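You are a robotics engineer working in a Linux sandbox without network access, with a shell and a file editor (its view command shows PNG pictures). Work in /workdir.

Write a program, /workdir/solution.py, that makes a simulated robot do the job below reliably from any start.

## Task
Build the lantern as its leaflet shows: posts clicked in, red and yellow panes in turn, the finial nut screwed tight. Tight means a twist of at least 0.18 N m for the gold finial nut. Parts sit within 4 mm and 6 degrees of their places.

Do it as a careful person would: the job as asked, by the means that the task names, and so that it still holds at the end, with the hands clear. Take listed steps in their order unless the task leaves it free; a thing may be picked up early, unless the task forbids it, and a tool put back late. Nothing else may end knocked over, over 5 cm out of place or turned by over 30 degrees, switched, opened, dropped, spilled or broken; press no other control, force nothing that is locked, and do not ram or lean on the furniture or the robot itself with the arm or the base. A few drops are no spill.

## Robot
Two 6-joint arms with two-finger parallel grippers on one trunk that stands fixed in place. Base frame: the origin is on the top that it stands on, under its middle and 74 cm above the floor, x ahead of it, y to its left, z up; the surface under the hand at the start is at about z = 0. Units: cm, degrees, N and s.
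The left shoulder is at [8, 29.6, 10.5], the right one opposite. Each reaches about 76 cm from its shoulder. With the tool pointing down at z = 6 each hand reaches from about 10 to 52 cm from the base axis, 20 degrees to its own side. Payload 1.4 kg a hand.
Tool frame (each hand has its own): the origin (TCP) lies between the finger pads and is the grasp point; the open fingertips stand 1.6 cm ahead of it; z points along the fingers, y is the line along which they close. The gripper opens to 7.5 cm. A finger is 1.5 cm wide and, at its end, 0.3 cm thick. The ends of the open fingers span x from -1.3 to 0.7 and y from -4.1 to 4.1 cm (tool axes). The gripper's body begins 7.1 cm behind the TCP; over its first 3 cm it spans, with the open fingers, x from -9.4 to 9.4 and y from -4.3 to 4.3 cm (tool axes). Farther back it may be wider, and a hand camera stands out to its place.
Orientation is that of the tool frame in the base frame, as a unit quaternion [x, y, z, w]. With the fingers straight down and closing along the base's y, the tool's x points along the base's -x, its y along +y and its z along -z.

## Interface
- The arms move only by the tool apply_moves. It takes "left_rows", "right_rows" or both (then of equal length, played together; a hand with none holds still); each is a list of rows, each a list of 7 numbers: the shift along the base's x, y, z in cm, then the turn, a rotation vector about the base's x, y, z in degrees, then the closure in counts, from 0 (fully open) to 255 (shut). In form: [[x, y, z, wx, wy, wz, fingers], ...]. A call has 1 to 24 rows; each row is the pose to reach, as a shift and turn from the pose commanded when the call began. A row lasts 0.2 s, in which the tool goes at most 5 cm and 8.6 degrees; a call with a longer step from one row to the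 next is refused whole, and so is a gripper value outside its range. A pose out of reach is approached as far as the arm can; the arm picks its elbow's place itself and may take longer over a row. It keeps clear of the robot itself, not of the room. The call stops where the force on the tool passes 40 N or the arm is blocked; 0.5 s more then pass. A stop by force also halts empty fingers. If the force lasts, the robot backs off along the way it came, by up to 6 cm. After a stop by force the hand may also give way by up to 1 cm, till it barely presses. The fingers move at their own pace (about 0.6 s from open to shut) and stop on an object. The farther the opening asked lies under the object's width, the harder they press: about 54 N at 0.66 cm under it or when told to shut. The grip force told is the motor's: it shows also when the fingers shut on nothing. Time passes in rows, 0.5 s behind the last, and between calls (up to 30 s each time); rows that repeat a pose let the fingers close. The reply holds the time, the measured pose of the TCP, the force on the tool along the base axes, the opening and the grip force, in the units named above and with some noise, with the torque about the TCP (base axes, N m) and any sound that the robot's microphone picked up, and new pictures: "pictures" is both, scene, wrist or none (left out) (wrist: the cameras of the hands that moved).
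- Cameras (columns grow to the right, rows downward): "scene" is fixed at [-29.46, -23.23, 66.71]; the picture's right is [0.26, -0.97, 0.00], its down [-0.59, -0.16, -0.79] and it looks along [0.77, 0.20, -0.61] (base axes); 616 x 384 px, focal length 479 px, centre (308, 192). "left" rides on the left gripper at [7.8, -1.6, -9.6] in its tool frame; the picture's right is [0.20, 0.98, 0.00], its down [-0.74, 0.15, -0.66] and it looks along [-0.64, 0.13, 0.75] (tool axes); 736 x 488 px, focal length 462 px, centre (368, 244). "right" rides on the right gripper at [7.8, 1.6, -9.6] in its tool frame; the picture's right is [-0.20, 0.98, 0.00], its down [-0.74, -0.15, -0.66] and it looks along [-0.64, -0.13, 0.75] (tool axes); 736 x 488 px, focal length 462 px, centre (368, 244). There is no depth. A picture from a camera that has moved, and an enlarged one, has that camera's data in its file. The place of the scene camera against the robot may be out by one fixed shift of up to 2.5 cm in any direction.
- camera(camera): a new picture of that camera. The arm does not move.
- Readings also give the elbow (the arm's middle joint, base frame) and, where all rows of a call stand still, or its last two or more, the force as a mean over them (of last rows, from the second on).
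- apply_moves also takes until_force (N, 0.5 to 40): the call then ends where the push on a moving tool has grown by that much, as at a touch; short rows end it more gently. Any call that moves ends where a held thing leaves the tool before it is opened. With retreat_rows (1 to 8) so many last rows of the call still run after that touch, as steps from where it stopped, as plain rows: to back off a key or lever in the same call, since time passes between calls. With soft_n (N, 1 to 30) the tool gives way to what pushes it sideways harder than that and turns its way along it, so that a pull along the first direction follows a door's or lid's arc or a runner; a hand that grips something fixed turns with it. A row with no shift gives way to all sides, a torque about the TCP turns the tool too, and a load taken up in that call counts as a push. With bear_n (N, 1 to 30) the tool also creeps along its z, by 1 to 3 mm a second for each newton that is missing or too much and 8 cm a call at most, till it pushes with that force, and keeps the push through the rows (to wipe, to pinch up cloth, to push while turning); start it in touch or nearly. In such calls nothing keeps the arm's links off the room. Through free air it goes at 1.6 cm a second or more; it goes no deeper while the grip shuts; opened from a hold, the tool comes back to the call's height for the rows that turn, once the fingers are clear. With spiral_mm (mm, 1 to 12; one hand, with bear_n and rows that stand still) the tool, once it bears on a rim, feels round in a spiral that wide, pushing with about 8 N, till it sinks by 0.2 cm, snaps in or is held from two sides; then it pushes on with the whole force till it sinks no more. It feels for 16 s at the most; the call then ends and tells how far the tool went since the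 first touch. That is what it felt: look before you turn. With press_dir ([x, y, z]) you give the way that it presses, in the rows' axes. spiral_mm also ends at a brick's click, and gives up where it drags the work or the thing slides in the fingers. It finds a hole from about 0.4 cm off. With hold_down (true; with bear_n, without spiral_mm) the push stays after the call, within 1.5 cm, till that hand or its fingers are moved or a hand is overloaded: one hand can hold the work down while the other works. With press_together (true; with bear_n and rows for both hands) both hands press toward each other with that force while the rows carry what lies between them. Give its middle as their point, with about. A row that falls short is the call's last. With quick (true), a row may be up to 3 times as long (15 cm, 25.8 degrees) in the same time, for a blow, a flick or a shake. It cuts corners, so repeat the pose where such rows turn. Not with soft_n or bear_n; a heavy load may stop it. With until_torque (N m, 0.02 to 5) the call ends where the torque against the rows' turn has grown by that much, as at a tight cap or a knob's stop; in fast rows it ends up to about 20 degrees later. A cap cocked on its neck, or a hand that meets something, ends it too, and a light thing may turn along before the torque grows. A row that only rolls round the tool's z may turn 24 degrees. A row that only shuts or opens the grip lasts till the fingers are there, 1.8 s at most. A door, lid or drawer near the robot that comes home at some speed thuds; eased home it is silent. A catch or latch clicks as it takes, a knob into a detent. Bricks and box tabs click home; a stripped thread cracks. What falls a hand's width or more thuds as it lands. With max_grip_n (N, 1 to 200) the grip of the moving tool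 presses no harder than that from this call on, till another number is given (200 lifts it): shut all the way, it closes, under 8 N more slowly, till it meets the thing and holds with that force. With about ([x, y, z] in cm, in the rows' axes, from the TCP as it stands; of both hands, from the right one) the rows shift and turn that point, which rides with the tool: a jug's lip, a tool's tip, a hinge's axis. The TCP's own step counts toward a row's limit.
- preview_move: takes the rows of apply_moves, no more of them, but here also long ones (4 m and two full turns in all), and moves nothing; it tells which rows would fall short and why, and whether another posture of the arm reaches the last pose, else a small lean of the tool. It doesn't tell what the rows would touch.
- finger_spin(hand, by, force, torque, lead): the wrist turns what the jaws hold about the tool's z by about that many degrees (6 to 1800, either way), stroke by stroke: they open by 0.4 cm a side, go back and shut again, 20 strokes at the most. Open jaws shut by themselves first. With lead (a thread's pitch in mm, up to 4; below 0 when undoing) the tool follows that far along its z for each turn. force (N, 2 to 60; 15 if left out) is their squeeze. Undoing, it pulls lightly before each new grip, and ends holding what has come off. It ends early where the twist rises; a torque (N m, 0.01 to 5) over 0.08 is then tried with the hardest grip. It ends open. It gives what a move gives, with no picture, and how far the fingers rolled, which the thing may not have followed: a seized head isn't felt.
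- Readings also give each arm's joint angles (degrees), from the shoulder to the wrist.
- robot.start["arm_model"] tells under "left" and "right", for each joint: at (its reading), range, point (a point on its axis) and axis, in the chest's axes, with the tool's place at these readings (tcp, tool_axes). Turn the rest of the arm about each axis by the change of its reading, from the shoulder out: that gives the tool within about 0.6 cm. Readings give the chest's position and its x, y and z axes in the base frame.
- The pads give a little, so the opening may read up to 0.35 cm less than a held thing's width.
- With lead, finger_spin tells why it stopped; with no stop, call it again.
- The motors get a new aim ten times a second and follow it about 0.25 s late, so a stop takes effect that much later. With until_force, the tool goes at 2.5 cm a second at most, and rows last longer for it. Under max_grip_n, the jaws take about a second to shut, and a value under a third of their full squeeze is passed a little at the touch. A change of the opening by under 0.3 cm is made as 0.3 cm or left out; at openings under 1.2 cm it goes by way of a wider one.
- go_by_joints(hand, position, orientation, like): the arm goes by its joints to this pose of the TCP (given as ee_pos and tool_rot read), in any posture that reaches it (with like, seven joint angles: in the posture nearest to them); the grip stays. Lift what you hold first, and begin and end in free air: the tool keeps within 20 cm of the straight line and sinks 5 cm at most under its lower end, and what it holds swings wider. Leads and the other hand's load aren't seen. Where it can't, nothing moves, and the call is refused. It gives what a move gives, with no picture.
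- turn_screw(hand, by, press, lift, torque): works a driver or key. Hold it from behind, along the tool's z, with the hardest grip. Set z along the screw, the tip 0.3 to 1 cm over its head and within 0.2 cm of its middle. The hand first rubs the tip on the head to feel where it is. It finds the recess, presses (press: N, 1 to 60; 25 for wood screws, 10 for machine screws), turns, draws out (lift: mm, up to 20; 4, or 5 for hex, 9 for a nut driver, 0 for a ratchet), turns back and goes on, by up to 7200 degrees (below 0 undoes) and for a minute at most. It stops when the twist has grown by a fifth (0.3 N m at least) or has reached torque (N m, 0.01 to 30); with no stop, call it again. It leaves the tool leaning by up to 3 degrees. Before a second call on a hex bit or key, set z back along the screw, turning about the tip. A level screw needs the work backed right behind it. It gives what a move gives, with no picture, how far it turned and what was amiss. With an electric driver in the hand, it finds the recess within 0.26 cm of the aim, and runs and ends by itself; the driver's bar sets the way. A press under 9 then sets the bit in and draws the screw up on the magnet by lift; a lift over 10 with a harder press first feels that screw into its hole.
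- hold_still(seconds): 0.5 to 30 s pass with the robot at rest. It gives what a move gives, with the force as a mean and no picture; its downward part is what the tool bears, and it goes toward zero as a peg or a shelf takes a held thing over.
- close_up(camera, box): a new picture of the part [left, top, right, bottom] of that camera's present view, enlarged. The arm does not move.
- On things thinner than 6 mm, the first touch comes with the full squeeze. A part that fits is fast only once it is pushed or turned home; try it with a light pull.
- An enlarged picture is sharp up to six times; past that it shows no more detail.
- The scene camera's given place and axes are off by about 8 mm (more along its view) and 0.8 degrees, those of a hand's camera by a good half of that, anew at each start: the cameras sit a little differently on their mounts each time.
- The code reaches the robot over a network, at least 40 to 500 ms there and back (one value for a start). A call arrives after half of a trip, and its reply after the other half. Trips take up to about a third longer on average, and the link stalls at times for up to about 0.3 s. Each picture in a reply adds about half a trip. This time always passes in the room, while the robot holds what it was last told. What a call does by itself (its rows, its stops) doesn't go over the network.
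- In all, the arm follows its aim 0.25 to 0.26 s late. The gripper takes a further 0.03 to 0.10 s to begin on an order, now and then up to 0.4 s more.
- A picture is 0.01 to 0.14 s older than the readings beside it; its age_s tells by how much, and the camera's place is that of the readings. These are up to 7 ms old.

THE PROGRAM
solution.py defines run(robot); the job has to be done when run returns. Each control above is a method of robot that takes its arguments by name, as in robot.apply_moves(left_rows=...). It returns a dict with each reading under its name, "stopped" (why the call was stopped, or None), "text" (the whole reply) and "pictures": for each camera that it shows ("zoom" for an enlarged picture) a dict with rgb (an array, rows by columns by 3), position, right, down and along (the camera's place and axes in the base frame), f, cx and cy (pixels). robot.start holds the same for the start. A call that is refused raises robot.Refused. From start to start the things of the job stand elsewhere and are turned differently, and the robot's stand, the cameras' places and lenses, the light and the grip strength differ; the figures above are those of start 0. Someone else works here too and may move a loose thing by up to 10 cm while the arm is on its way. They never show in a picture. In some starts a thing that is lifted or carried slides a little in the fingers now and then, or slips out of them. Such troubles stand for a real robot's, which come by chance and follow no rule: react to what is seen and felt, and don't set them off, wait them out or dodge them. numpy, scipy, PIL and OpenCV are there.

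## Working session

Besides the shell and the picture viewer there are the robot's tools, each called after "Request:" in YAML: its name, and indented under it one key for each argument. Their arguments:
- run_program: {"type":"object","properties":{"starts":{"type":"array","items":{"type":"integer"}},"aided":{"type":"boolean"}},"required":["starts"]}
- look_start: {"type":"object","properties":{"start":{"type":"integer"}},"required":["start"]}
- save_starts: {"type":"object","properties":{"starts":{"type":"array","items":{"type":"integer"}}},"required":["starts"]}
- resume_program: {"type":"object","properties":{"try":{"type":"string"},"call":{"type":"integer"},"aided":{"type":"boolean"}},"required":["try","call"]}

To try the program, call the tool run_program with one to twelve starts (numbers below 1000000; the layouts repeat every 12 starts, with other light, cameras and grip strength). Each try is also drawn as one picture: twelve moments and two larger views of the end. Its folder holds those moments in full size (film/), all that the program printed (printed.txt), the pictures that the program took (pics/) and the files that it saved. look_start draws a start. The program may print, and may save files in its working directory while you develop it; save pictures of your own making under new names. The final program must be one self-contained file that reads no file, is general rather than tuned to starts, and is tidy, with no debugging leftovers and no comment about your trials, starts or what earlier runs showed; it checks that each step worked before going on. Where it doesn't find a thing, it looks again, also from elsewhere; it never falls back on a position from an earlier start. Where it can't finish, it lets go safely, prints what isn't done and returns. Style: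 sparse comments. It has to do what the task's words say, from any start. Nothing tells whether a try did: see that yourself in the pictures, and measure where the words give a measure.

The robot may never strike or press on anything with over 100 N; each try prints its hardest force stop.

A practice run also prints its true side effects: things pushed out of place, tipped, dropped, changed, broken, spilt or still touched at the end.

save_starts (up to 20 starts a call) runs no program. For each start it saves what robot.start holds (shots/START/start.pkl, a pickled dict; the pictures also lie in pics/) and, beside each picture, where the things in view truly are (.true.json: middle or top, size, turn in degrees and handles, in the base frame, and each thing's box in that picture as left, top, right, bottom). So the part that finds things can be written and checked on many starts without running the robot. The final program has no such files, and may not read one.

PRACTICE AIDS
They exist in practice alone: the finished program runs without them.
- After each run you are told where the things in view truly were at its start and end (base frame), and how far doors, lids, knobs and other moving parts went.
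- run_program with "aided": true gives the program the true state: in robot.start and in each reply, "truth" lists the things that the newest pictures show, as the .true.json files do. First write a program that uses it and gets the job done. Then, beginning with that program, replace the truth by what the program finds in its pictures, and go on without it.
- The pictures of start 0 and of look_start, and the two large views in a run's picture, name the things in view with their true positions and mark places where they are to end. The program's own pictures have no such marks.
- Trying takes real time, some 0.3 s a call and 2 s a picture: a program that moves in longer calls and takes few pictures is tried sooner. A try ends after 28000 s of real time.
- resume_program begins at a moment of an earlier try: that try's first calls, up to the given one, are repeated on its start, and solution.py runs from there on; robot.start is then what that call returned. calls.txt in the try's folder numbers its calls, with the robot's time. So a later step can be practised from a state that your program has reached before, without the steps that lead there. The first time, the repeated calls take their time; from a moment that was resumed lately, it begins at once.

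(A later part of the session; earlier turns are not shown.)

```bash
cd /workdir; cat src/d_arm.py
```

```text
# ------------------------------------------------------------ keeping clear

# Upright bodies of each thing: half sizes in x and y, bottom, top, corner radius.
BULK = {
    "base": [(9.2, 9.2, 0, DECK, 9.2), (0.4, 0.4, 0, 14.3, 0.4)],
    "roof": [(9.2, 9.2, 0, 1.5, 9.2), (5.5, 5.5, 0, 2.1, 5.5), (3, 3, 0, 2.9, 3), (1.8, 1.8, 0, 3.7, 1.8)],
    "post": [(0.68, 0.68, 0, 9, 0.68)], "red": [(2.55, 0.2, 0, 9.1, 0)], "yellow": [(2.55, 0.2, 0, 9.1, 0)],
    "ring": [(2.07, 2.07, 0, 4.4, 2.07)], "nut": [(1.4, 1.4, 0, 3.7, 1.4)],
    "post rack": [(6, 9.5, 0, 2, 0)], "pane rack": [(8, 9.5, 0, 2, 0)],
    "trunk": [(5.3, 5.3, 0, 11, 5.3), (3, 3, 0, 150, 3)], "shoulder": [(5, 5, 0, 15, 5), (5.5, 10, 0, 1, 0)]}
PANE_BALLS = [(x, 0, z, 0.35) for x in np.linspace(-2.25, 2.25, 6) for z in np.linspace(0.35, 8.7, 8)]
CARGO = {kind: np.array(balls, float) for kind, balls in {
    "post": [(0, 0, z, 0.7) for z in np.linspace(0.7, 8.3, 9)], "red": PANE_BALLS, "yellow": PANE_BALLS,
    "ring": [(*p, 1) for p in lathe([(1, 1.2), (3.4, 1.2)], 6)], "nut": [(0, 0, 1, 1.5), (0, 0, 2.5, 1.2)],
    "roof": [(*p, 0.8) for p in np.r_[lathe([(0.7, 8.4)], 30), lathe([(0.7, 5.5), (0.7, 2.5)], 12)]]}.items()}
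FINGER_BALLS = np.array([
    (x, t / 2, z, max(t / 2, 0.25)) for z, back, front, t, n in [
        (1.35, -0.6, 0.3, 0.35, 3), (0.8, -1.1, 0.45, 0.45, 3), (0.2, -1.7, 0.45, 0.55, 4), (-0.5, -2.4, 0.35, 0.7, 4),
        (-1.3, -3.1, 0.2, 0.9, 4), (-2.2, -4, 0, 1.2, 4), (-3.2, -5, -0.2, 1.5, 4), (-4.3, -6.3, -0.4, 1.9, 4),
        (-5.6, -8.8, -0.6, 2.2, 5)] for x in np.linspace(back, front, n)])
HAND_BALLS = np.array([(x, y, -7.9, 1.7) for x in (-8, -5.6, -3.2, -0.8) for y in (-5, -2.6, 0, 2.6, 5)]
                      + [(-4.4, 0, z, 3.5) for z in (-11, -14, -17, -20)] + [(x, 0, -12, 1.5) for x in (1, 3.5, 6)])
EASY = rad([(-88, -50, 40, 5, -64, -111), (88, 50, 150, 82, 64, 111)])
LEVER = np.array([45, 42, 35, 22, 18, 12])


def gap_to(thing, P):
    """Distance of points from a thing's bodies."""
    X = np.abs(apply(inv(thing.world()), P.reshape(-1, 3)) + (0, 0, 100)) - (0, 0, 100)
    best = np.full(len(X), 99.)
    for hx, hy, z0, z1, r in BULK[thing.kind]:
        a, b = X[:, 0] - hx + r, X[:, 1] - hy + r
        side = np.hypot(np.maximum(a, 0), np.maximum(b, 0)) + np.minimum(np.maximum(a, b), 0) - r
        end = np.maximum(z0 - X[:, 2], X[:, 2] - z1)
        best = np.minimum(best, np.hypot(np.maximum(side, 0), np.maximum(end, 0)) + np.minimum(np.maximum(side, end), 0))
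    return best.reshape(P.shape[:-1])


def extent(things):
    """Corners of boxes round the things."""
    return np.concatenate([apply(t.world(), block(2 * hx, 2 * hy, z0, z1)) for t in things for hx, hy, z0, z1, _ in BULK[t.kind]])


def fence_round(points):
    return ConvexHull(np.asarray(points)[:, :2]).equations


class Room:
    """What is known to stand about, and the fences within which nothing else does."""

    def __init__(self, robot):
        self.arms = [Arm(robot, name, self) for name in HANDS]
        self.left, self.right = self.arms
        self.things, self.lost, self.seats = [], [], []
        self.fixed = [Node("trunk", np.eye(4))] + [Node("shoulder", pose(arm.root * (1, 1, 0))) for arm in self.arms]
        self.home = []
        for arm in self.arms:
            P, r = arm.balls(arm.q[None])
            self.home.append(np.concatenate([P[0] + r[:, None] * d for d in lathe([(0, 1)], 8)]))
        self.home = np.concatenate(self.home)
        self.kit, self.floor, self.whim = np.zeros((0, 3)), 14.3, 0
        self.widen([])

    def widen(self, things):
        """Takes the ground under these things into the fences."""
        for thing in things:
            hx, hy, _, _, r = BULK[thing.kind][0]
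            rim = lathe([(0, r + 2.5)], 12) if r else rounded(2 * hx + 5, 2 * hy + 5, 2.5, 0, 1)
            self.kit = np.r_[self.kit, apply(thing.world(), rim)]
        low = self.home[self.home[:, 2] < 20]
        self.low_fence = fence_round(np.r_[self.kit, low[low[:, 0] > 25], block(20, 52, 0, 1, (2, 0))])
        self.sides = (self.kit[:, 1] + 2).min(initial=-43.3), (self.kit[:, 1] - 2).max(initial=45)
        self.high_fence = fence_round(np.r_[self.kit, self.home, block(30, 78, 0, 1), block(1, 50, 0, 1, (58, 0))])

    def of(self, *kinds):
        return [t for t in self.things if t.kind in kinds]

    def family(self, thing):
        return [t for t in self.things if thing in t.chain()]

    def lose(self, part):
        """Notes that a part is not where it was thought to be."""
        part.attach(None)
        self.things.remove(part)
        self.lost.append(part)
        self.unseat(part)

    def unseat(self, part):
        for seat in self.seats:
            if seat.part is part:
                seat.part = None

    def other(self, arm):
        return self.right if arm is self.left else self.left

    def in_sight(self):
        return self.things + [n for arm in self.arms for n in (arm.hand, arm.camera, *arm.fingers)]


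# -------------------------------------------------------------------- arms

class Arm:
    """One arm. Its readings differ from the truth: `hand` is the best estimate of the true tool pose."""

    def __init__(self, robot, name, room):
        self.robot, self.name, self.room = robot, name, room
        self.root = np.add(robot.start["arm_model"][name]["point"][0], robot.start["chest position"])
        self.root[2] = robot.start["chest position"][2]
        self.hand = Node("palm", np.eye(4))
        self.fingers = [Node("finger", np.eye(4), self.hand) for _ in range(2)]
        self.zero, self.tool, self.shift, self.skew = np.zeros(6), np.eye(4), np.zeros(3), np.eye(3)
        self.held, self.span, self.closure = None, 0, 0
        self.lens = np.array([robot.start["pictures"][name][k] for k in ("cx", "cy", "f")])
        self.read(robot.start)
        self.command, self.ahead = self.reading.copy(), deg(self.q[0])
        self.mount = inv(self.reading) @ camera_pose(robot.start["pictures"][name])
        self.camera = Node("lens", self.mount, self.hand)
        self.random, self.clicked = np.random.default_rng(1), False

    def read(self, reply):
        get = lambda key: np.array(reply[f"{self.name}_{key}"], float)
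        self.reading = pose(get("ee_pos"), Rotation.from_quat(get("tool_rot")).as_matrix())
        self.width, self.force, self.torque = float(get("width")), get("contact_force"), get("ft_torque")
        self.put(inverse(self.root, self.reading)[0])
        for finger, s in zip(self.fingers, (1, -1)):
            finger.T = pose((0, s * self.width / 2, 0), np.diag([1., s, 1]))

    def put(self, q):
        self.q, self.hand.T = q, self.true(q)[0]

    def true(self, q):
        T, joints = forward(self.root, q + self.zero)
        T = T @ self.tool
        return pose(T[..., :3, 3] + self.shift, self.skew @ T[..., :3, :3]), joints

    def trust(self):
        """Keeps what a fit found about the hand's pose."""
        T = self.true(self.q)[0]
        self.shift = self.shift + self.hand.place - T[:3, 3]
        self.skew = expm(logm(self.hand.T[:3, :3] @ T[:3, :3].T @ self.skew))

    def solve(self, T):
        return inverse(self.root, pose(T[..., :3, 3] - self.shift, self.skew.T @ T[..., :3, :3]) @ inv(self.tool), self.zero)

    def to_read(self, T):
        """What the readings will show when the tool is truly at T."""
        return forward(self.root, self.solve(T)[0])[0]

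    def balls(self, q, width=None, cargo=True):
        """Balls that fill the arm and what it carries; the arm's own big ones come first."""
        T, joints = self.true(q)
        width = self.width if width is None else width
        F = FINGER_BALLS + (0, width / 2, 0, 0)
        local = [[(*self.mount[:3, 3] - 1.2 * self.mount[:3, 2], 2.6)], HAND_BALLS, F, F * (1, -1, 1, 1)]
        if cargo and self.held:
            local.append(np.c_[apply(self.held.T, CARGO[self.held.kind][:, :3]), CARGO[self.held.kind][:, 3]])
        local = np.concatenate(local)
        shoulder, elbow, pitch, wrist = joints
        limbs = [a + s * (b - a) for a, b, ss in ((shoulder, elbow, (0.5, 0.75, 1)), (elbow, pitch, (0.2, 0.4, 0.6, 0.8, 1)),
                                                  (pitch, wrist, (0.5, 1))) for s in ss]
        limbs.append(wrist + 6.5 * unit(np.cross(wrist - pitch, np.cross(UP, shoulder - self.root))))
        P = np.concatenate([np.stack(limbs, -2), apply(T, local[:, :3])], -2)
        return P, np.r_[np.full(len(limbs), 4.), local[:, 3]]

    def clearance(self, q, width=None, cargo=True, skip=(), beside=None):
        """For each posture the room around the arm in cm, less a share that grows away from the fingertips.

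        beside: postures of the other arm to reckon with, if not its present one.
        """
        P, r = self.balls(q, width, cargo)
        room, big = self.room, r > 1.45
        grown = r + 0.8 * big
        gap = P[..., 2] - room.floor + 0.5 * (r < 0.27)
        for thing in room.things + room.fixed:
            if thing not in skip and self.hand not in thing.chain():
                E = extent([thing])
                near = (np.abs(P - (E.max(0) + E.min(0)) / 2) < np.ptp(E, axis=0) / 2 + grown[:, None] + 4).all(-1)
                gap[near] = np.minimum(gap[near], gap_to(thing, P[near]))
        low, high = (-(P[..., :2] @ f[:, :2].T + f[:, 2]).max(-1) for f in (room.low_fence, room.high_fence))
        fence = np.minimum(high, np.maximum(low + np.maximum(P[..., 2] - 8, 0) / 3, P[..., 2] - 21)) + 2
        fence[:, :3] = 99
        elbow_in = np.minimum(P[:, 2, 1] - room.sides[0], room.sides[1] - P[:, 2, 1]) - 4.2 - 3.5 * np.abs(np.cos(q[:, 0]))
        wrist_out = ((P[:, 9] - self.root) * turn(2, q[:, 0])[:, :, 0]).sum(1)
        gap = np.minimum(gap, fence) - grown
        gap = np.min([np.where(big | (gap > 0), gap, 10 * gap).min(-1), 4 * elbow_in, wrist_out - 6], 0)
        other = room.other(self)
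        for posture in [other.q] if beside is None else beside:
            Q, s = other.balls(posture[None])
            mine, theirs = (np.flatnonzero((k > 1.75) | (np.arange(len(k)) % 4 == 0)) for k in (r, s))
            between = cdist(P[:, mine].reshape(-1, 3), Q[0, theirs]) - s[theirs]
            gap = np.minimum(gap, (between.min(1).reshape(len(q), -1) - r[mine]).min(1) - 2.5)
        return gap

    def connect(self, ends):
        """Postures from one end to the other, clear of everything and high where they can be; or None."""
        tight = np.minimum(self.clearance(ends) - 0.25, 1.5)

        def free(a, b):
            q = a + np.linspace(0, 1, int(norm((b - a) * LEVER) / 1.3) + 2)[:, None] * (b - a)
            need = np.minimum(1.5, (tight + 0.12 * norm((q[:, None] - ends) * LEVER, axis=2)).min(1))
            return all((self.clearance(q[k::3]) > need[k::3]).all() for k in range(min(3, len(q))))

        if norm((ends[1] - ends[0]) * LEVER) < 12 and free(*ends):
            return ends
        for scatter in (0.25, 0.5):
            s = np.clip(self.random.uniform(-0.3, 1.3, (400, 1)), 0, 1).repeat(6, 1)
            s[::3, 0] = self.random.permutation(s[::3, 0])
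            q = ends[0] + s * (ends[1] - ends[0]) + self.random.normal(0, scatter, (400, 6)) * self.random.uniform(0.1, 1, (400, 1))
            q = np.clip(q, LOW + 0.08, HIGH - 0.08)[(np.abs(q[:, 4]) < 1.3) & (q[:, 2] > 0.6)]
            q = np.r_[ends, q[self.clearance(q) > 2]]
            low = np.clip(16.5 - self.lowest(q), 0, 12) / 3
            cost = (norm((q[:, None] - q) * LEVER, axis=2) + 3) * (1 + np.maximum(low[:, None], low))
            checked = set()
            for _ in range(40):
                before = dijkstra(cost, indices=1, return_predecessors=True)[1]
                if before[0] < 0:
                    break
                path = [0]
                while path[-1] != 1:
                    path.append(before[path[-1]])
                for a, b in zip(path, path[1:]):
                    if (a, b) not in checked and not free(q[a], q[b]):
                        cost[a, b] = cost[b, a] = 0
                        break
                    checked.add((a, b))
                else:
                    return q[path]

    def way_out(self, q):
        """Short steps from a posture to one that is high up and has room around it."""
        way, gap = [q], self.clearance(q[None])[0]
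        while len(way) < 25 and (gap < 2.5 or self.lowest(way[-1][None])[0] < 16):
            q = way[-1] + 2 * unit(self.random.normal(size=(80, 6))) / LEVER
            room = deg(np.minimum(q - LOW, HIGH - q).min(1))
            gaps = np.minimum(self.clearance(q), self.clearance((q + way[-1]) / 2) + 0.2)
            score = np.where((gaps > min(gap - 0.05, 1.5)) & (room > 2), 2 * np.minimum(gaps, 3) + self.lowest(q), -np.inf)
            if not np.isfinite(score.max()):
                break
            way.append(q[np.argmax(score)])
            gap = gaps[np.argmax(score)]
        return np.array(way)

    def route(self, goal):
        path = self.connect(np.array([self.q, goal]))
        if path is None:
            out, back = self.way_out(self.q), self.way_out(goal)
            path = self.connect(np.array([out[-1], back[-1]]))
            if path is None:
                raise Trouble(f"no clear way for the {self.name} arm")
            path = np.r_[out[:-1], path, back[-2::-1]]
        return path

    def play(self, poses, **options):
        """Runs the commanded poses as rows; tells whether all of them ran."""
        poses = list(poses)
        while poses:
            cm, degrees = apart(self.command, poses[0])
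            poses[:1] = line(self.command, poses[0], int(max(cm / 4.5, degrees / 8)) + 1)
            part, poses = poses[:24], poses[24:]
            rows = [[*(T[:3, 3] - self.command[:3, 3]).tolist(), *deg(logm(T[:3, :3] @ self.command[:3, :3].T)).tolist(),
                     self.closure] for T in part]
            self.reply = self.robot.apply_moves(**{self.name + "_rows": rows}, **options)
            for arm in self.room.arms:
                arm.read(self.reply)
            self.clicked |= any(word in self.reply["text"] for word in ("snap", "click"))
            cut = bool(self.reply["stopped"]) or "out of reach" in self.reply["text"]
            cm, degrees = apart(self.reading, part[-1])
            lost = cut or cm > 2.5 or degrees > 8 or "now the measured" in self.reply["text"]
            self.command = self.reading.copy() if lost else part[-1].copy()
            if self.held and self.closure == 255 and self.width < self.span / 2:
                on_cut(self)  #D
                part, self.held = self.held, None
                self.room.lose(part)
                raise Trouble(f"the {part.kind} slipped out of the fingers")
            if cut:
                on_cut(self)  #D
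                return False
        return True

    def travel(self, T, midway=None, path=None):
        """Through free air to the true pose T. midway is called before the hand comes down among the things."""
        if apart(self.hand.T, T)[0] > 12:
            self.shift, self.skew = np.zeros(3), np.eye(3)
        goal, room = self.solve(T)
        if room < 0:
            raise Trouble(f"out of the {self.name} arm's reach")
        path, q = self.route(goal) if path is None else path, []
        path[0], path[-1], self.command = self.q, goal, self.reading.copy()
        for a, b in zip(path, path[1:]):
            fine = forward(self.root, a + np.linspace(0, 1, 41)[:, None] * (b - a))[0]
            steps = np.array([apart(A, B) for A, B in zip(fine, fine[1:])]).max(0) * 40
            n = int(max(steps / (3.6, 7.5))) + 1
            q += list(a + np.arange(1, n + 1)[:, None] / n * (b - a))
        k = max(np.flatnonzero(self.lowest(np.array(q)) > 11.5), default=-1) + 1
        poses = forward(self.root, np.array(q))[0]
        for leg, then in ((poses[:k], midway), (poses[k:], None)) if midway and 0 < k < len(q) else ((poses, None),):
            if not self.play(leg):
                raise Trouble(f"the {self.name} arm was stopped on its way")
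            if then:
                then()

    def travel_to_one(self, poses, midway=None):
        """To the first of these poses that there is a way to; tells whether there was one."""
        for _ in range(3):
            if not len(poses):
                break
            try:
                path = self.route(self.solve(poses[0])[0])
            except Trouble:
                poses = poses[norm(poses[:, :3, 3] - poses[0, :3, 3], axis=1) > 8]
            else:
                self.travel(poses[0], midway, path)
                return True
        return False

    def parking(self):
        return pose(self.root * (1, 1, 0) + rz(self.ahead) @ (21, 0, 33), pointing(self.ahead, 45))

    def rise(self):
        """Straight up from the start pose, and into parking."""
        self.slide(pose(self.hand.place * (1, 1, 0) + (0, 0, 18.5), pointing(0, 16)))
        self.park()

    def park(self):
        if apart(self.hand.T, self.parking())[0] > 3:
            self.travel(self.parking())
        if not self.held and self.closure < 255:
            self.jaws(0)

    def slide(self, T, step=1.5, **options):
        """Straight to the true pose T."""
        goal = self.to_read(T)
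        cm, degrees = apart(self.command, goal)
        return self.play(line(self.command, goal, int(max(cm / step, degrees / 6)) + 1), **options)

    def nudge(self, d, step=1.5, **options):
        """Shifts the commanded pose."""
        return self.play(line(self.command, shifted(self.command, d), int(norm(d) / step) + 1), **options)

    def swing(self, T, centre, degrees, **options):
        """Round an upright axis, to the true pose T turned by so many degrees."""
        angles = np.linspace(self.turned(T), degrees, int(abs(degrees - self.turned(T)) / 7) + 2)[1:]
        return self.play(self.to_read(orbit(T, centre, angles)), **options)

    def turned(self, T):
        return deg(logm(self.hand.T[:3, :3] @ T[:3, :3].T)[2])

    def lag(self):
        """How much higher the tool stands than it is told to."""
        return self.reading[2, 3] - self.command[2, 3]

    def settle(self, T, within=0.08, tries=3):
        """To the true pose T, making up for the joints' give."""
        for _ in range(tries):
            goal = self.to_read(T)
            miss, twist = goal[:3, 3] - self.reading[:3, 3], logm(goal[:3, :3] @ self.reading[:3, :3].T)
            if norm(miss) < within and deg(norm(twist)) < 1:
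                break
            aim = pose(self.command[:3, 3] + miss, expm(twist) @ self.command[:3, :3])
            self.play(line(self.command, aim, int(max(norm(miss), deg(norm(twist)) / 4)) + 1))

    def steady(self, T):
        """Like settle, but finer, and for the lower end of the held part."""
        goal, tip = self.to_read(T), self.held.T[:3, 3]
        for _ in range(7):
            miss, twist = apply(goal, tip) - apply(self.reading, tip), logm(goal[:3, :3] @ self.reading[:3, :3].T)
            askew = deg(norm(twist)) > 1
            if norm(miss * (1, 1, 0.5)) < 0.06 and not askew:
                break
            R = expm(twist * askew) @ self.command[:3, :3]
            aim = pose(apply(self.command, tip) + 0.7 * miss - R @ tip, R)
            self.play(line(self.command, aim, int(max(norm(miss), deg(norm(twist)) / 4)) + 1))

    def jaws(self, width, **options):
        self.closure = int(round(255 * np.clip(1 - width / 7.5, 0, 1)))
        self.play([self.command], **options)

    def look(self, around=None):
        """A picture from the hand's camera, enlarged round some points if they are given."""
        if around is not None:
            C = apply(inv(self.camera.world()), around)
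            uv = self.lens[:2] + self.lens[2] * C[:, :2] / np.maximum(C[:, 2:], 1)
            size = 2 * self.lens[:2]
            half = size / 2 * np.clip(((np.ptp(uv, axis=0) + 30) / size).max(), 0.2, 1)
            middle = np.clip((uv.min(0) + uv.max(0)) / 2, half, size - half)
            if half[0] < 0.4 * size[0]:
                box = np.r_[np.ceil(middle - half), np.floor(middle + half)].astype(int).tolist()
                return View(self.robot.close_up(camera=self.name, box=box)["pictures"]["zoom"], self.camera)
        return View(self.robot.camera(camera=self.name)["pictures"][self.name], self.camera)

    def sees(self, T, points, wide=False):
        """For each pose of the hand, which points are in its picture and not behind its shut or wide open fingers."""
        C = apply(inv(T @ self.camera.T), points)
        u, v = np.moveaxis(self.lens[:2] + self.lens[2] * C[..., :2] / np.maximum(C[..., 2:], 1), -1, 0)
        edge = np.where(np.abs(u - 368) < 85, 410, 140) if wide else np.minimum(150 + np.abs(u - 380), 420)
        return (C[..., 2] > 3) & (u > 30) & (u < 700) & (v > 30) & (v < edge)

    def lowest(self, q):
        P, r = self.balls(q)
        return (P[..., 2] - r).min(1)

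    def lookouts(self, point):
        """Some postures from which the point is in the picture."""
        q = self.random.uniform(*EASY, (30000, 6))
        T = self.true(q)[0]
        seen = (self.sees(T, [point]) | self.sees(T, [point], True))[:, 0]
        return q[seen & (T[:, 2, 3] > 5) & (T[:, 0, 3] > 0) & (norm(T[:, :3, 3] - point, axis=1) < 48)][:2000]

    def viewpoints(self, point, distances=(24, 34), pixel=(368, 120), sway=(90, 20), n=3000):
        """Reachable, clear poses from which the point shows near this pixel."""
        rnd = self.random
        R = (pointing(heading(point - self.root) + rnd.uniform(-100, 100, n), rnd.uniform(-30, 60, n))
             @ turn(0, rnd.normal(0, 0.25, n)))
        uv = (np.array(pixel) + rnd.uniform(-1, 1, (n, 2)) * sway - self.lens[:2]) / self.lens[2]
        sight = apply(self.camera.T, unit(np.c_[uv, np.ones(n)]) * rnd.uniform(*distances, (n, 1)))
        T = pose(point - np.einsum("nij,nj->ni", R, sight), R)
        q, room = self.solve(T)
        ok = (room > 6) & (np.abs(q[:, 4]) < 1.2)
        T, q = T[ok], q[ok]
        ok = self.clearance(q) > 2 if len(q) else []
        return T[ok], q[ok]
```

```bash
cd /workdir; cat src/e_plan.py
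```

```text
# ------------------------------------------------------ grasps and regrasps

class Hold:
    """One way to grip a part. Pinches: height on the part, offset across it, depth along the fingers, merit.

    final: whether it will do for the lantern. low: whether the fingertips have to feel for the table.
    """

    def __init__(self, pinches, width, opening, grip, leans=(-65, 65), headings=(0,), liked=10, final=True, rolls=(0,), low=False):
        self.width, self.opening, self.grip, self.final, self.low = width, opening, grip, final, low
        found = [(pose((x, 0, z), pointing(a, lean)) @ pose((0, 0, -depth), rz(roll)), merit - abs(lean - liked) / 15 - abs(roll) / 5)
                 for z, x, depth, merit in pinches for lean in range(leans[0], leans[1] + 1, 5) for a in headings for roll in rolls]
        self.poses, self.merit = (np.array(column) for column in zip(*found))
        self.height = pinches[0][0]


PANE_HOLDS = [Hold([(z, x, 0.4, merit - abs(x) / 2) for z, merit in ((8.1, 0), (8.7, -1.5)) for x in (-1.2, -0.6, 0, 0.6, 1.2)],
                   0.39, 2.4, 40),
              Hold([(7.9, 0, 0.3, 0)], 5.06, 6.8, 12, headings=(90,), final=False),
              Hold([(7.9, 0, 1.6, -3)], 5.06, 6.8, 20, (-115, 115), (90,), final=False, low=True)]
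HOLDS = {"post": [Hold([(7.9, 0, 0.1, 0)], 1.35, 3.4, 200), Hold([(6, 0, 1.15, -3)], 1.25, 3.4, 200, (-115, 115), final=False, low=True)],
         "red": PANE_HOLDS, "yellow": PANE_HOLDS,
         "ring": [Hold([(3.2, 0, 0.7, 0), (3.7, 0, 0.9, -1)], 4, 6.4, 20)],
         "roof": [Hold([(3.3, 0, 0.9, 0)], 3.7, 6, 200, headings=(0, 15, 30, 45))],
         "nut": [Hold([(0.9, 0, 1.2, 0), (1.1, 0, 1.1, -0.5)], 2.7, 4.6, 200, (10, 35), liked=20),
                 Hold([(0.9, 0, 1.2, 5)], 2.8, 5.2, 30, (-140, 140), final=False, liked=0, rolls=(-16, 0, 16))]}
TURNS = {"post": 36, "red": 2, "yellow": 2, "ring": 36, "roof": 6, "nut": 36}
FIRST_TURN, LIFTS = 60, pose([(0, 0, 1.5), (0, 0, 3)])
Plan = namedtuple("Plan", "score arm hold grasp pick place seat")


def alike(kind):
    """The turns about a part's axis that change nothing."""
    return pose(R=rz(np.arange(TURNS[kind]) * 360 / TURNS[kind]))


def backed(T, cm):
    return T @ pose((0, 0, -cm))


def weakest(*scores):
    """A chain's score: near that of its weakest link, but the others count a little."""
    return 2 - 3 * np.logaddexp.reduce(-np.array(scores) / 3)


class Seat:
    """A place for a part, on a holder or on the table.

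    way: shifts from there on the way in. mouth: how much higher the part rests if it misses.
    poses: the part's allowed poses in the seat's frame. settled: the pose that it takes once let go.
    turns: angles through which the hand has to turn the part there.
    """

    def __init__(self, kind, holder, T, way, mouth=0, poses=None, settled=None, turns=()):
        self.kind, self.holder, self.node = kind, holder, Node(None, T, holder)
        self.way, self.mouth, self.settled, self.turns = np.array(way, float), mouth, settled, turns
        self.part, self.loose = None, False
        self.poses = alike(kind) if poses is None else poses

    def takes(self, part):
        """Whether the seat is empty and made for such a part; a rack's slots take panes of either colour."""
        return not self.part and (part.kind == self.kind or part.kind == "yellow" and self.holder.kind == "pane rack")

    def twin(self):
        """The same place, as a stopover."""
        return Seat(self.kind, self.holder, self.node.T, self.way, self.mouth)

    def shifts(self):
        return self.way @ self.holder.world()[:3, :3].T if self.holder else self.way

    def moves(self):
        return [*pose(self.shifts()), *(orbit(np.eye(4), self.node.place, a) for a in self.turns)]


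def lantern_seats(base, arms):
    """The places of the parts, in the order of the leaflet. Slots near a shoulder come first, as they may need a stopover."""
    seats = [Seat("ring", base, pose((0, 0, DECK)), [(0, 0, 13.5), (0, 0, 12.2)], ROD_TOP - DECK)]
    seats += [Seat("post", base, pose(R=rz(a)) @ pose((CIRCLE, 0, 1.4)), [(0, 0, 3.2), (0, 0, 1.6)], 1.2)
              for a in range(0, 360, 60)]
    for kind, first in (("red", 30), ("yellow", 90)):
        slots = [Seat(kind, base, pose(R=rz(a)) @ pose((APOTHEM, 0, 1.1), rz(90)),
                      [rz(a) @ (2.6, 0, 2.5), (0, 0, 2.3), (0, 0, 1.9)], 1.5) for a in range(first, 360, 120)]
        seats += sorted(slots, key=lambda slot: min(norm(slot.node.place - arm.root) for arm in arms))
    return seats + [Seat("roof", base, pose((0, 0, ROOF_SEAT)), [(0, 0, 6.2), (0, 0, 4.6)], 3.65),
                    Seat("nut", base, pose((0, 0, ROD_TOP - 0.3)), [(0, 0, 2.2), (0, 0, 0.9)], 0.3,
                         turns=(30, -30, -FIRST_TURN))]


def rack_seats(rack):
    if rack.kind == "post rack":
        return [Seat("post", rack, pose((x, y, 0.8)), [(0, 0, 3.2), (0, 0, 1.6)], 1.2) for x in (-3.5, 3.5) for y in (-7, 0, 7)]
    return [Seat("red", rack, pose((x, y, 0.5)), [(0, 0, 3.5), (0, 0, 1.9)], 1.5) for x in (-4.3, 4.3) for y in (-7.5, 0, 7.5)]


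class Planner:
    """Chooses arm and grasp, and where no single grasp will do, a place to set the part down in between."""

    def __init__(self, room, part):
        self.room, self.part = room, part

    def ease(self, arm, hold, T, moves):
        """For tool poses T that hold the part, how easy it is to come, hold and leave; -inf where it can't."""
        stages = [(T, hold.opening, 0), (backed(T, 2.5), hold.opening, 0.3), (backed(T, 5), hold.opening, 0.5)]
        stages += [(T, hold.width, 0.25)] + [(move @ T, hold.width, 0) for move in moves]
        solved, other = [arm.solve(S) for S, _, _ in stages], self.room.other(arm)
        parked = [other.solve(other.parking())[0]]
        room, bent = np.min([r for _, r in solved], 0), np.abs(solved[0][0])
        ok = np.nonzero((room > 1) & (bent[..., 0] < 1.65) & (bent[..., 4] < 1.25) & (T[..., 2, 2] < -0.2))
        gap, least = np.full(len(ok[0]), 1.2), -0.6 - min(self.room.whim, 0.6)
        for k, ((q, _), (_, width, more)) in enumerate(zip(solved, stages)):
            live = gap > least
            if live.any():
                gap[live] = np.minimum(gap[live], arm.clearance(q[ok][live], width, False, [self.part], parked[:k == 2]) - more)
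        score, last_resort = np.full(room.shape, -np.inf), (gap < 0.05) | (room[ok] < 3)
        score[ok] = np.where(gap > least, 3 * gap + np.minimum(room[ok], 12) / 4 - bent[ok][:, 4] - 10 * last_resort, -np.inf)
        return score

    def options(self, poses, moves=LIFTS, among=None, final=False):
        """For each arm and hold: the ease of each grasp with the part in the best of these poses, and the tool's pose."""
        found = {}
        for arm in self.room.arms:
            for hold in HOLDS[self.part.kind]:
                T = poses[None] @ hold.poses[:, None]
                score = np.full(T.shape[:2], -np.inf)
                wanted = np.isfinite(among[arm, hold][0]) if among else np.ones(len(T), bool)
                if wanted.any() and (hold.final or not final):
                    score[wanted] = self.ease(arm, hold, T[wanted], moves)
                found[arm, hold] = score.max(1), T[np.arange(len(T)), score.argmax(1)]
        return found

    def as_held(self, arm, hold, seat):
        """The best way into a seat with the grasp that the hand has now."""
        T = seat.node.world() @ seat.poses @ inv(self.part.T)
        score = self.ease(arm, hold, T, seat.moves())
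        return Plan(score.max(), arm, hold, None, None, T[score.argmax()], seat)

    def link(self, picks, places, seat):
        plans = []
        for (arm, hold), (a, pick) in picks.items():
            b, place = places[arm, hold]
            score = hold.merit + a + b + arm.random.normal(0, self.room.whim, len(a))
            k = np.argmax(score)
            plans.append(Plan(score[k], arm, hold, hold.poses[k], pick[k], place[k], seat))
        return max(plans, key=lambda plan: plan.score)

    def into(self, seat, picks=None, final=False):
        return self.options(seat.node.world() @ seat.poses, seat.moves(), picks, final)

    def out_of(self, T):
        return self.options(T @ alike(self.part.kind))

    def in_place(self, seat):
        """The best grasp of the part as it sits in its seat."""
        picks = self.options(self.part.world() @ alike(self.part.kind), seat.moves()[1:], final=True)
        return self.link(picks, picks, seat)

    def direct(self, seat):
        self.picks = self.out_of(self.part.world())
        return self.link(self.picks, self.into(seat, self.picks, True), seat)

    def detour(self, seat, spares):
        """The first move of the best chain of two or three."""
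        end, stops = self.into(seat, final=True), []
        for spare in spares:
            leave = self.out_of(spare.node.world() @ (spare.poses[0] if spare.settled is None else spare.settled))
            stops.append((self.link(self.picks, self.into(spare, self.picks), spare), leave, self.link(leave, end, seat).score))
        chains = [(weakest(first.score, last), first) for first, _, last in stops]
        if max((score for score, _ in chains), default=-np.inf) < 2:
            for second, _, last in stops:
                if np.isfinite(last):
                    come = self.into(second.seat)
                    chains += [(weakest(first.score, self.link(leave, come, None).score, last) - 1, first) for first, leave, _ in stops]
        score, first = max(chains, key=lambda chain: chain[0], default=(-np.inf, None))
        return first and first._replace(score=score)

    def free_spots(self, n):
        """Places on the table with room round them, within easy reach."""
        room = self.room
        P = np.stack(np.meshgrid(np.arange(12, 54, 2.), np.arange(-36, 37, 2.), [0.5]), -1).reshape(-1, 3)
        gap = np.min([gap_to(t, P) - 2 * (extent([t])[:, 2].max() > 5) for t in room.things + room.fixed if t is not self.part], 0)
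        gap = np.minimum(gap, -(P[:, :2] @ room.low_fence[:, :2].T + room.low_fence[:, 2]).max(1) - 2)
        reach = np.min([np.abs(norm(P[:, :2] - arm.root[:2], axis=1) - 31) for arm in room.arms], 0)
        score, spots = np.where(gap > 3, np.minimum(gap, 12) - np.maximum(reach - 7, 0) / 2, -np.inf), []
        while len(spots) < n and np.isfinite(score.max()):
            spots.append(P[np.argmax(score)] * (1, 1, 0))
            score[norm(P - spots[-1], axis=1) < 7] = -np.inf
        return spots

    def table_seats(self, many, tilts=(90,)):
        """Places on the table; a post or pane is put down with one of these tilts, and comes to lie flat."""
        kind, seats, way = self.part.kind, [], [(0, 0, 3), (0, 0, 1)]
        for spot in self.free_spots(12 if many else 4):
            arm = min(self.room.arms, key=lambda arm: norm(spot - arm.root))
            turned = [pose(spot, rz(heading(arm.root - spot) + a)) for a in (range(0, 360, 40) if many else (0, 70, -70))]
            if kind in ("ring", "roof"):
                seats.append(Seat(kind, None, pose(spot), way))
            elif kind == "nut":
                tipped = [pose((0, 0, 1.37 * abs(np.sin(rad(t)))), rz(a) @ ry(t)) for t in (-26, 26) for a in range(0, 360, 15)]
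                seats.append(Seat(kind, None, pose(spot), way, poses=np.array(tipped), settled=np.eye(4)))
                seats += [Seat(kind, None, T, way, poses=LYING[kind] @ TWOFOLD) for T in turned]
            else:
                poses = np.concatenate([pose(LYING[kind][:3, 3], ry(t - 90) @ LYING[kind][:3, :3]) @ TWOFOLD for t in tilts])
                seats += [Seat(kind, None, T @ TWOFOLD[1], way, poses=poses, settled=LYING[kind]) for T in turned]
        return seats
```

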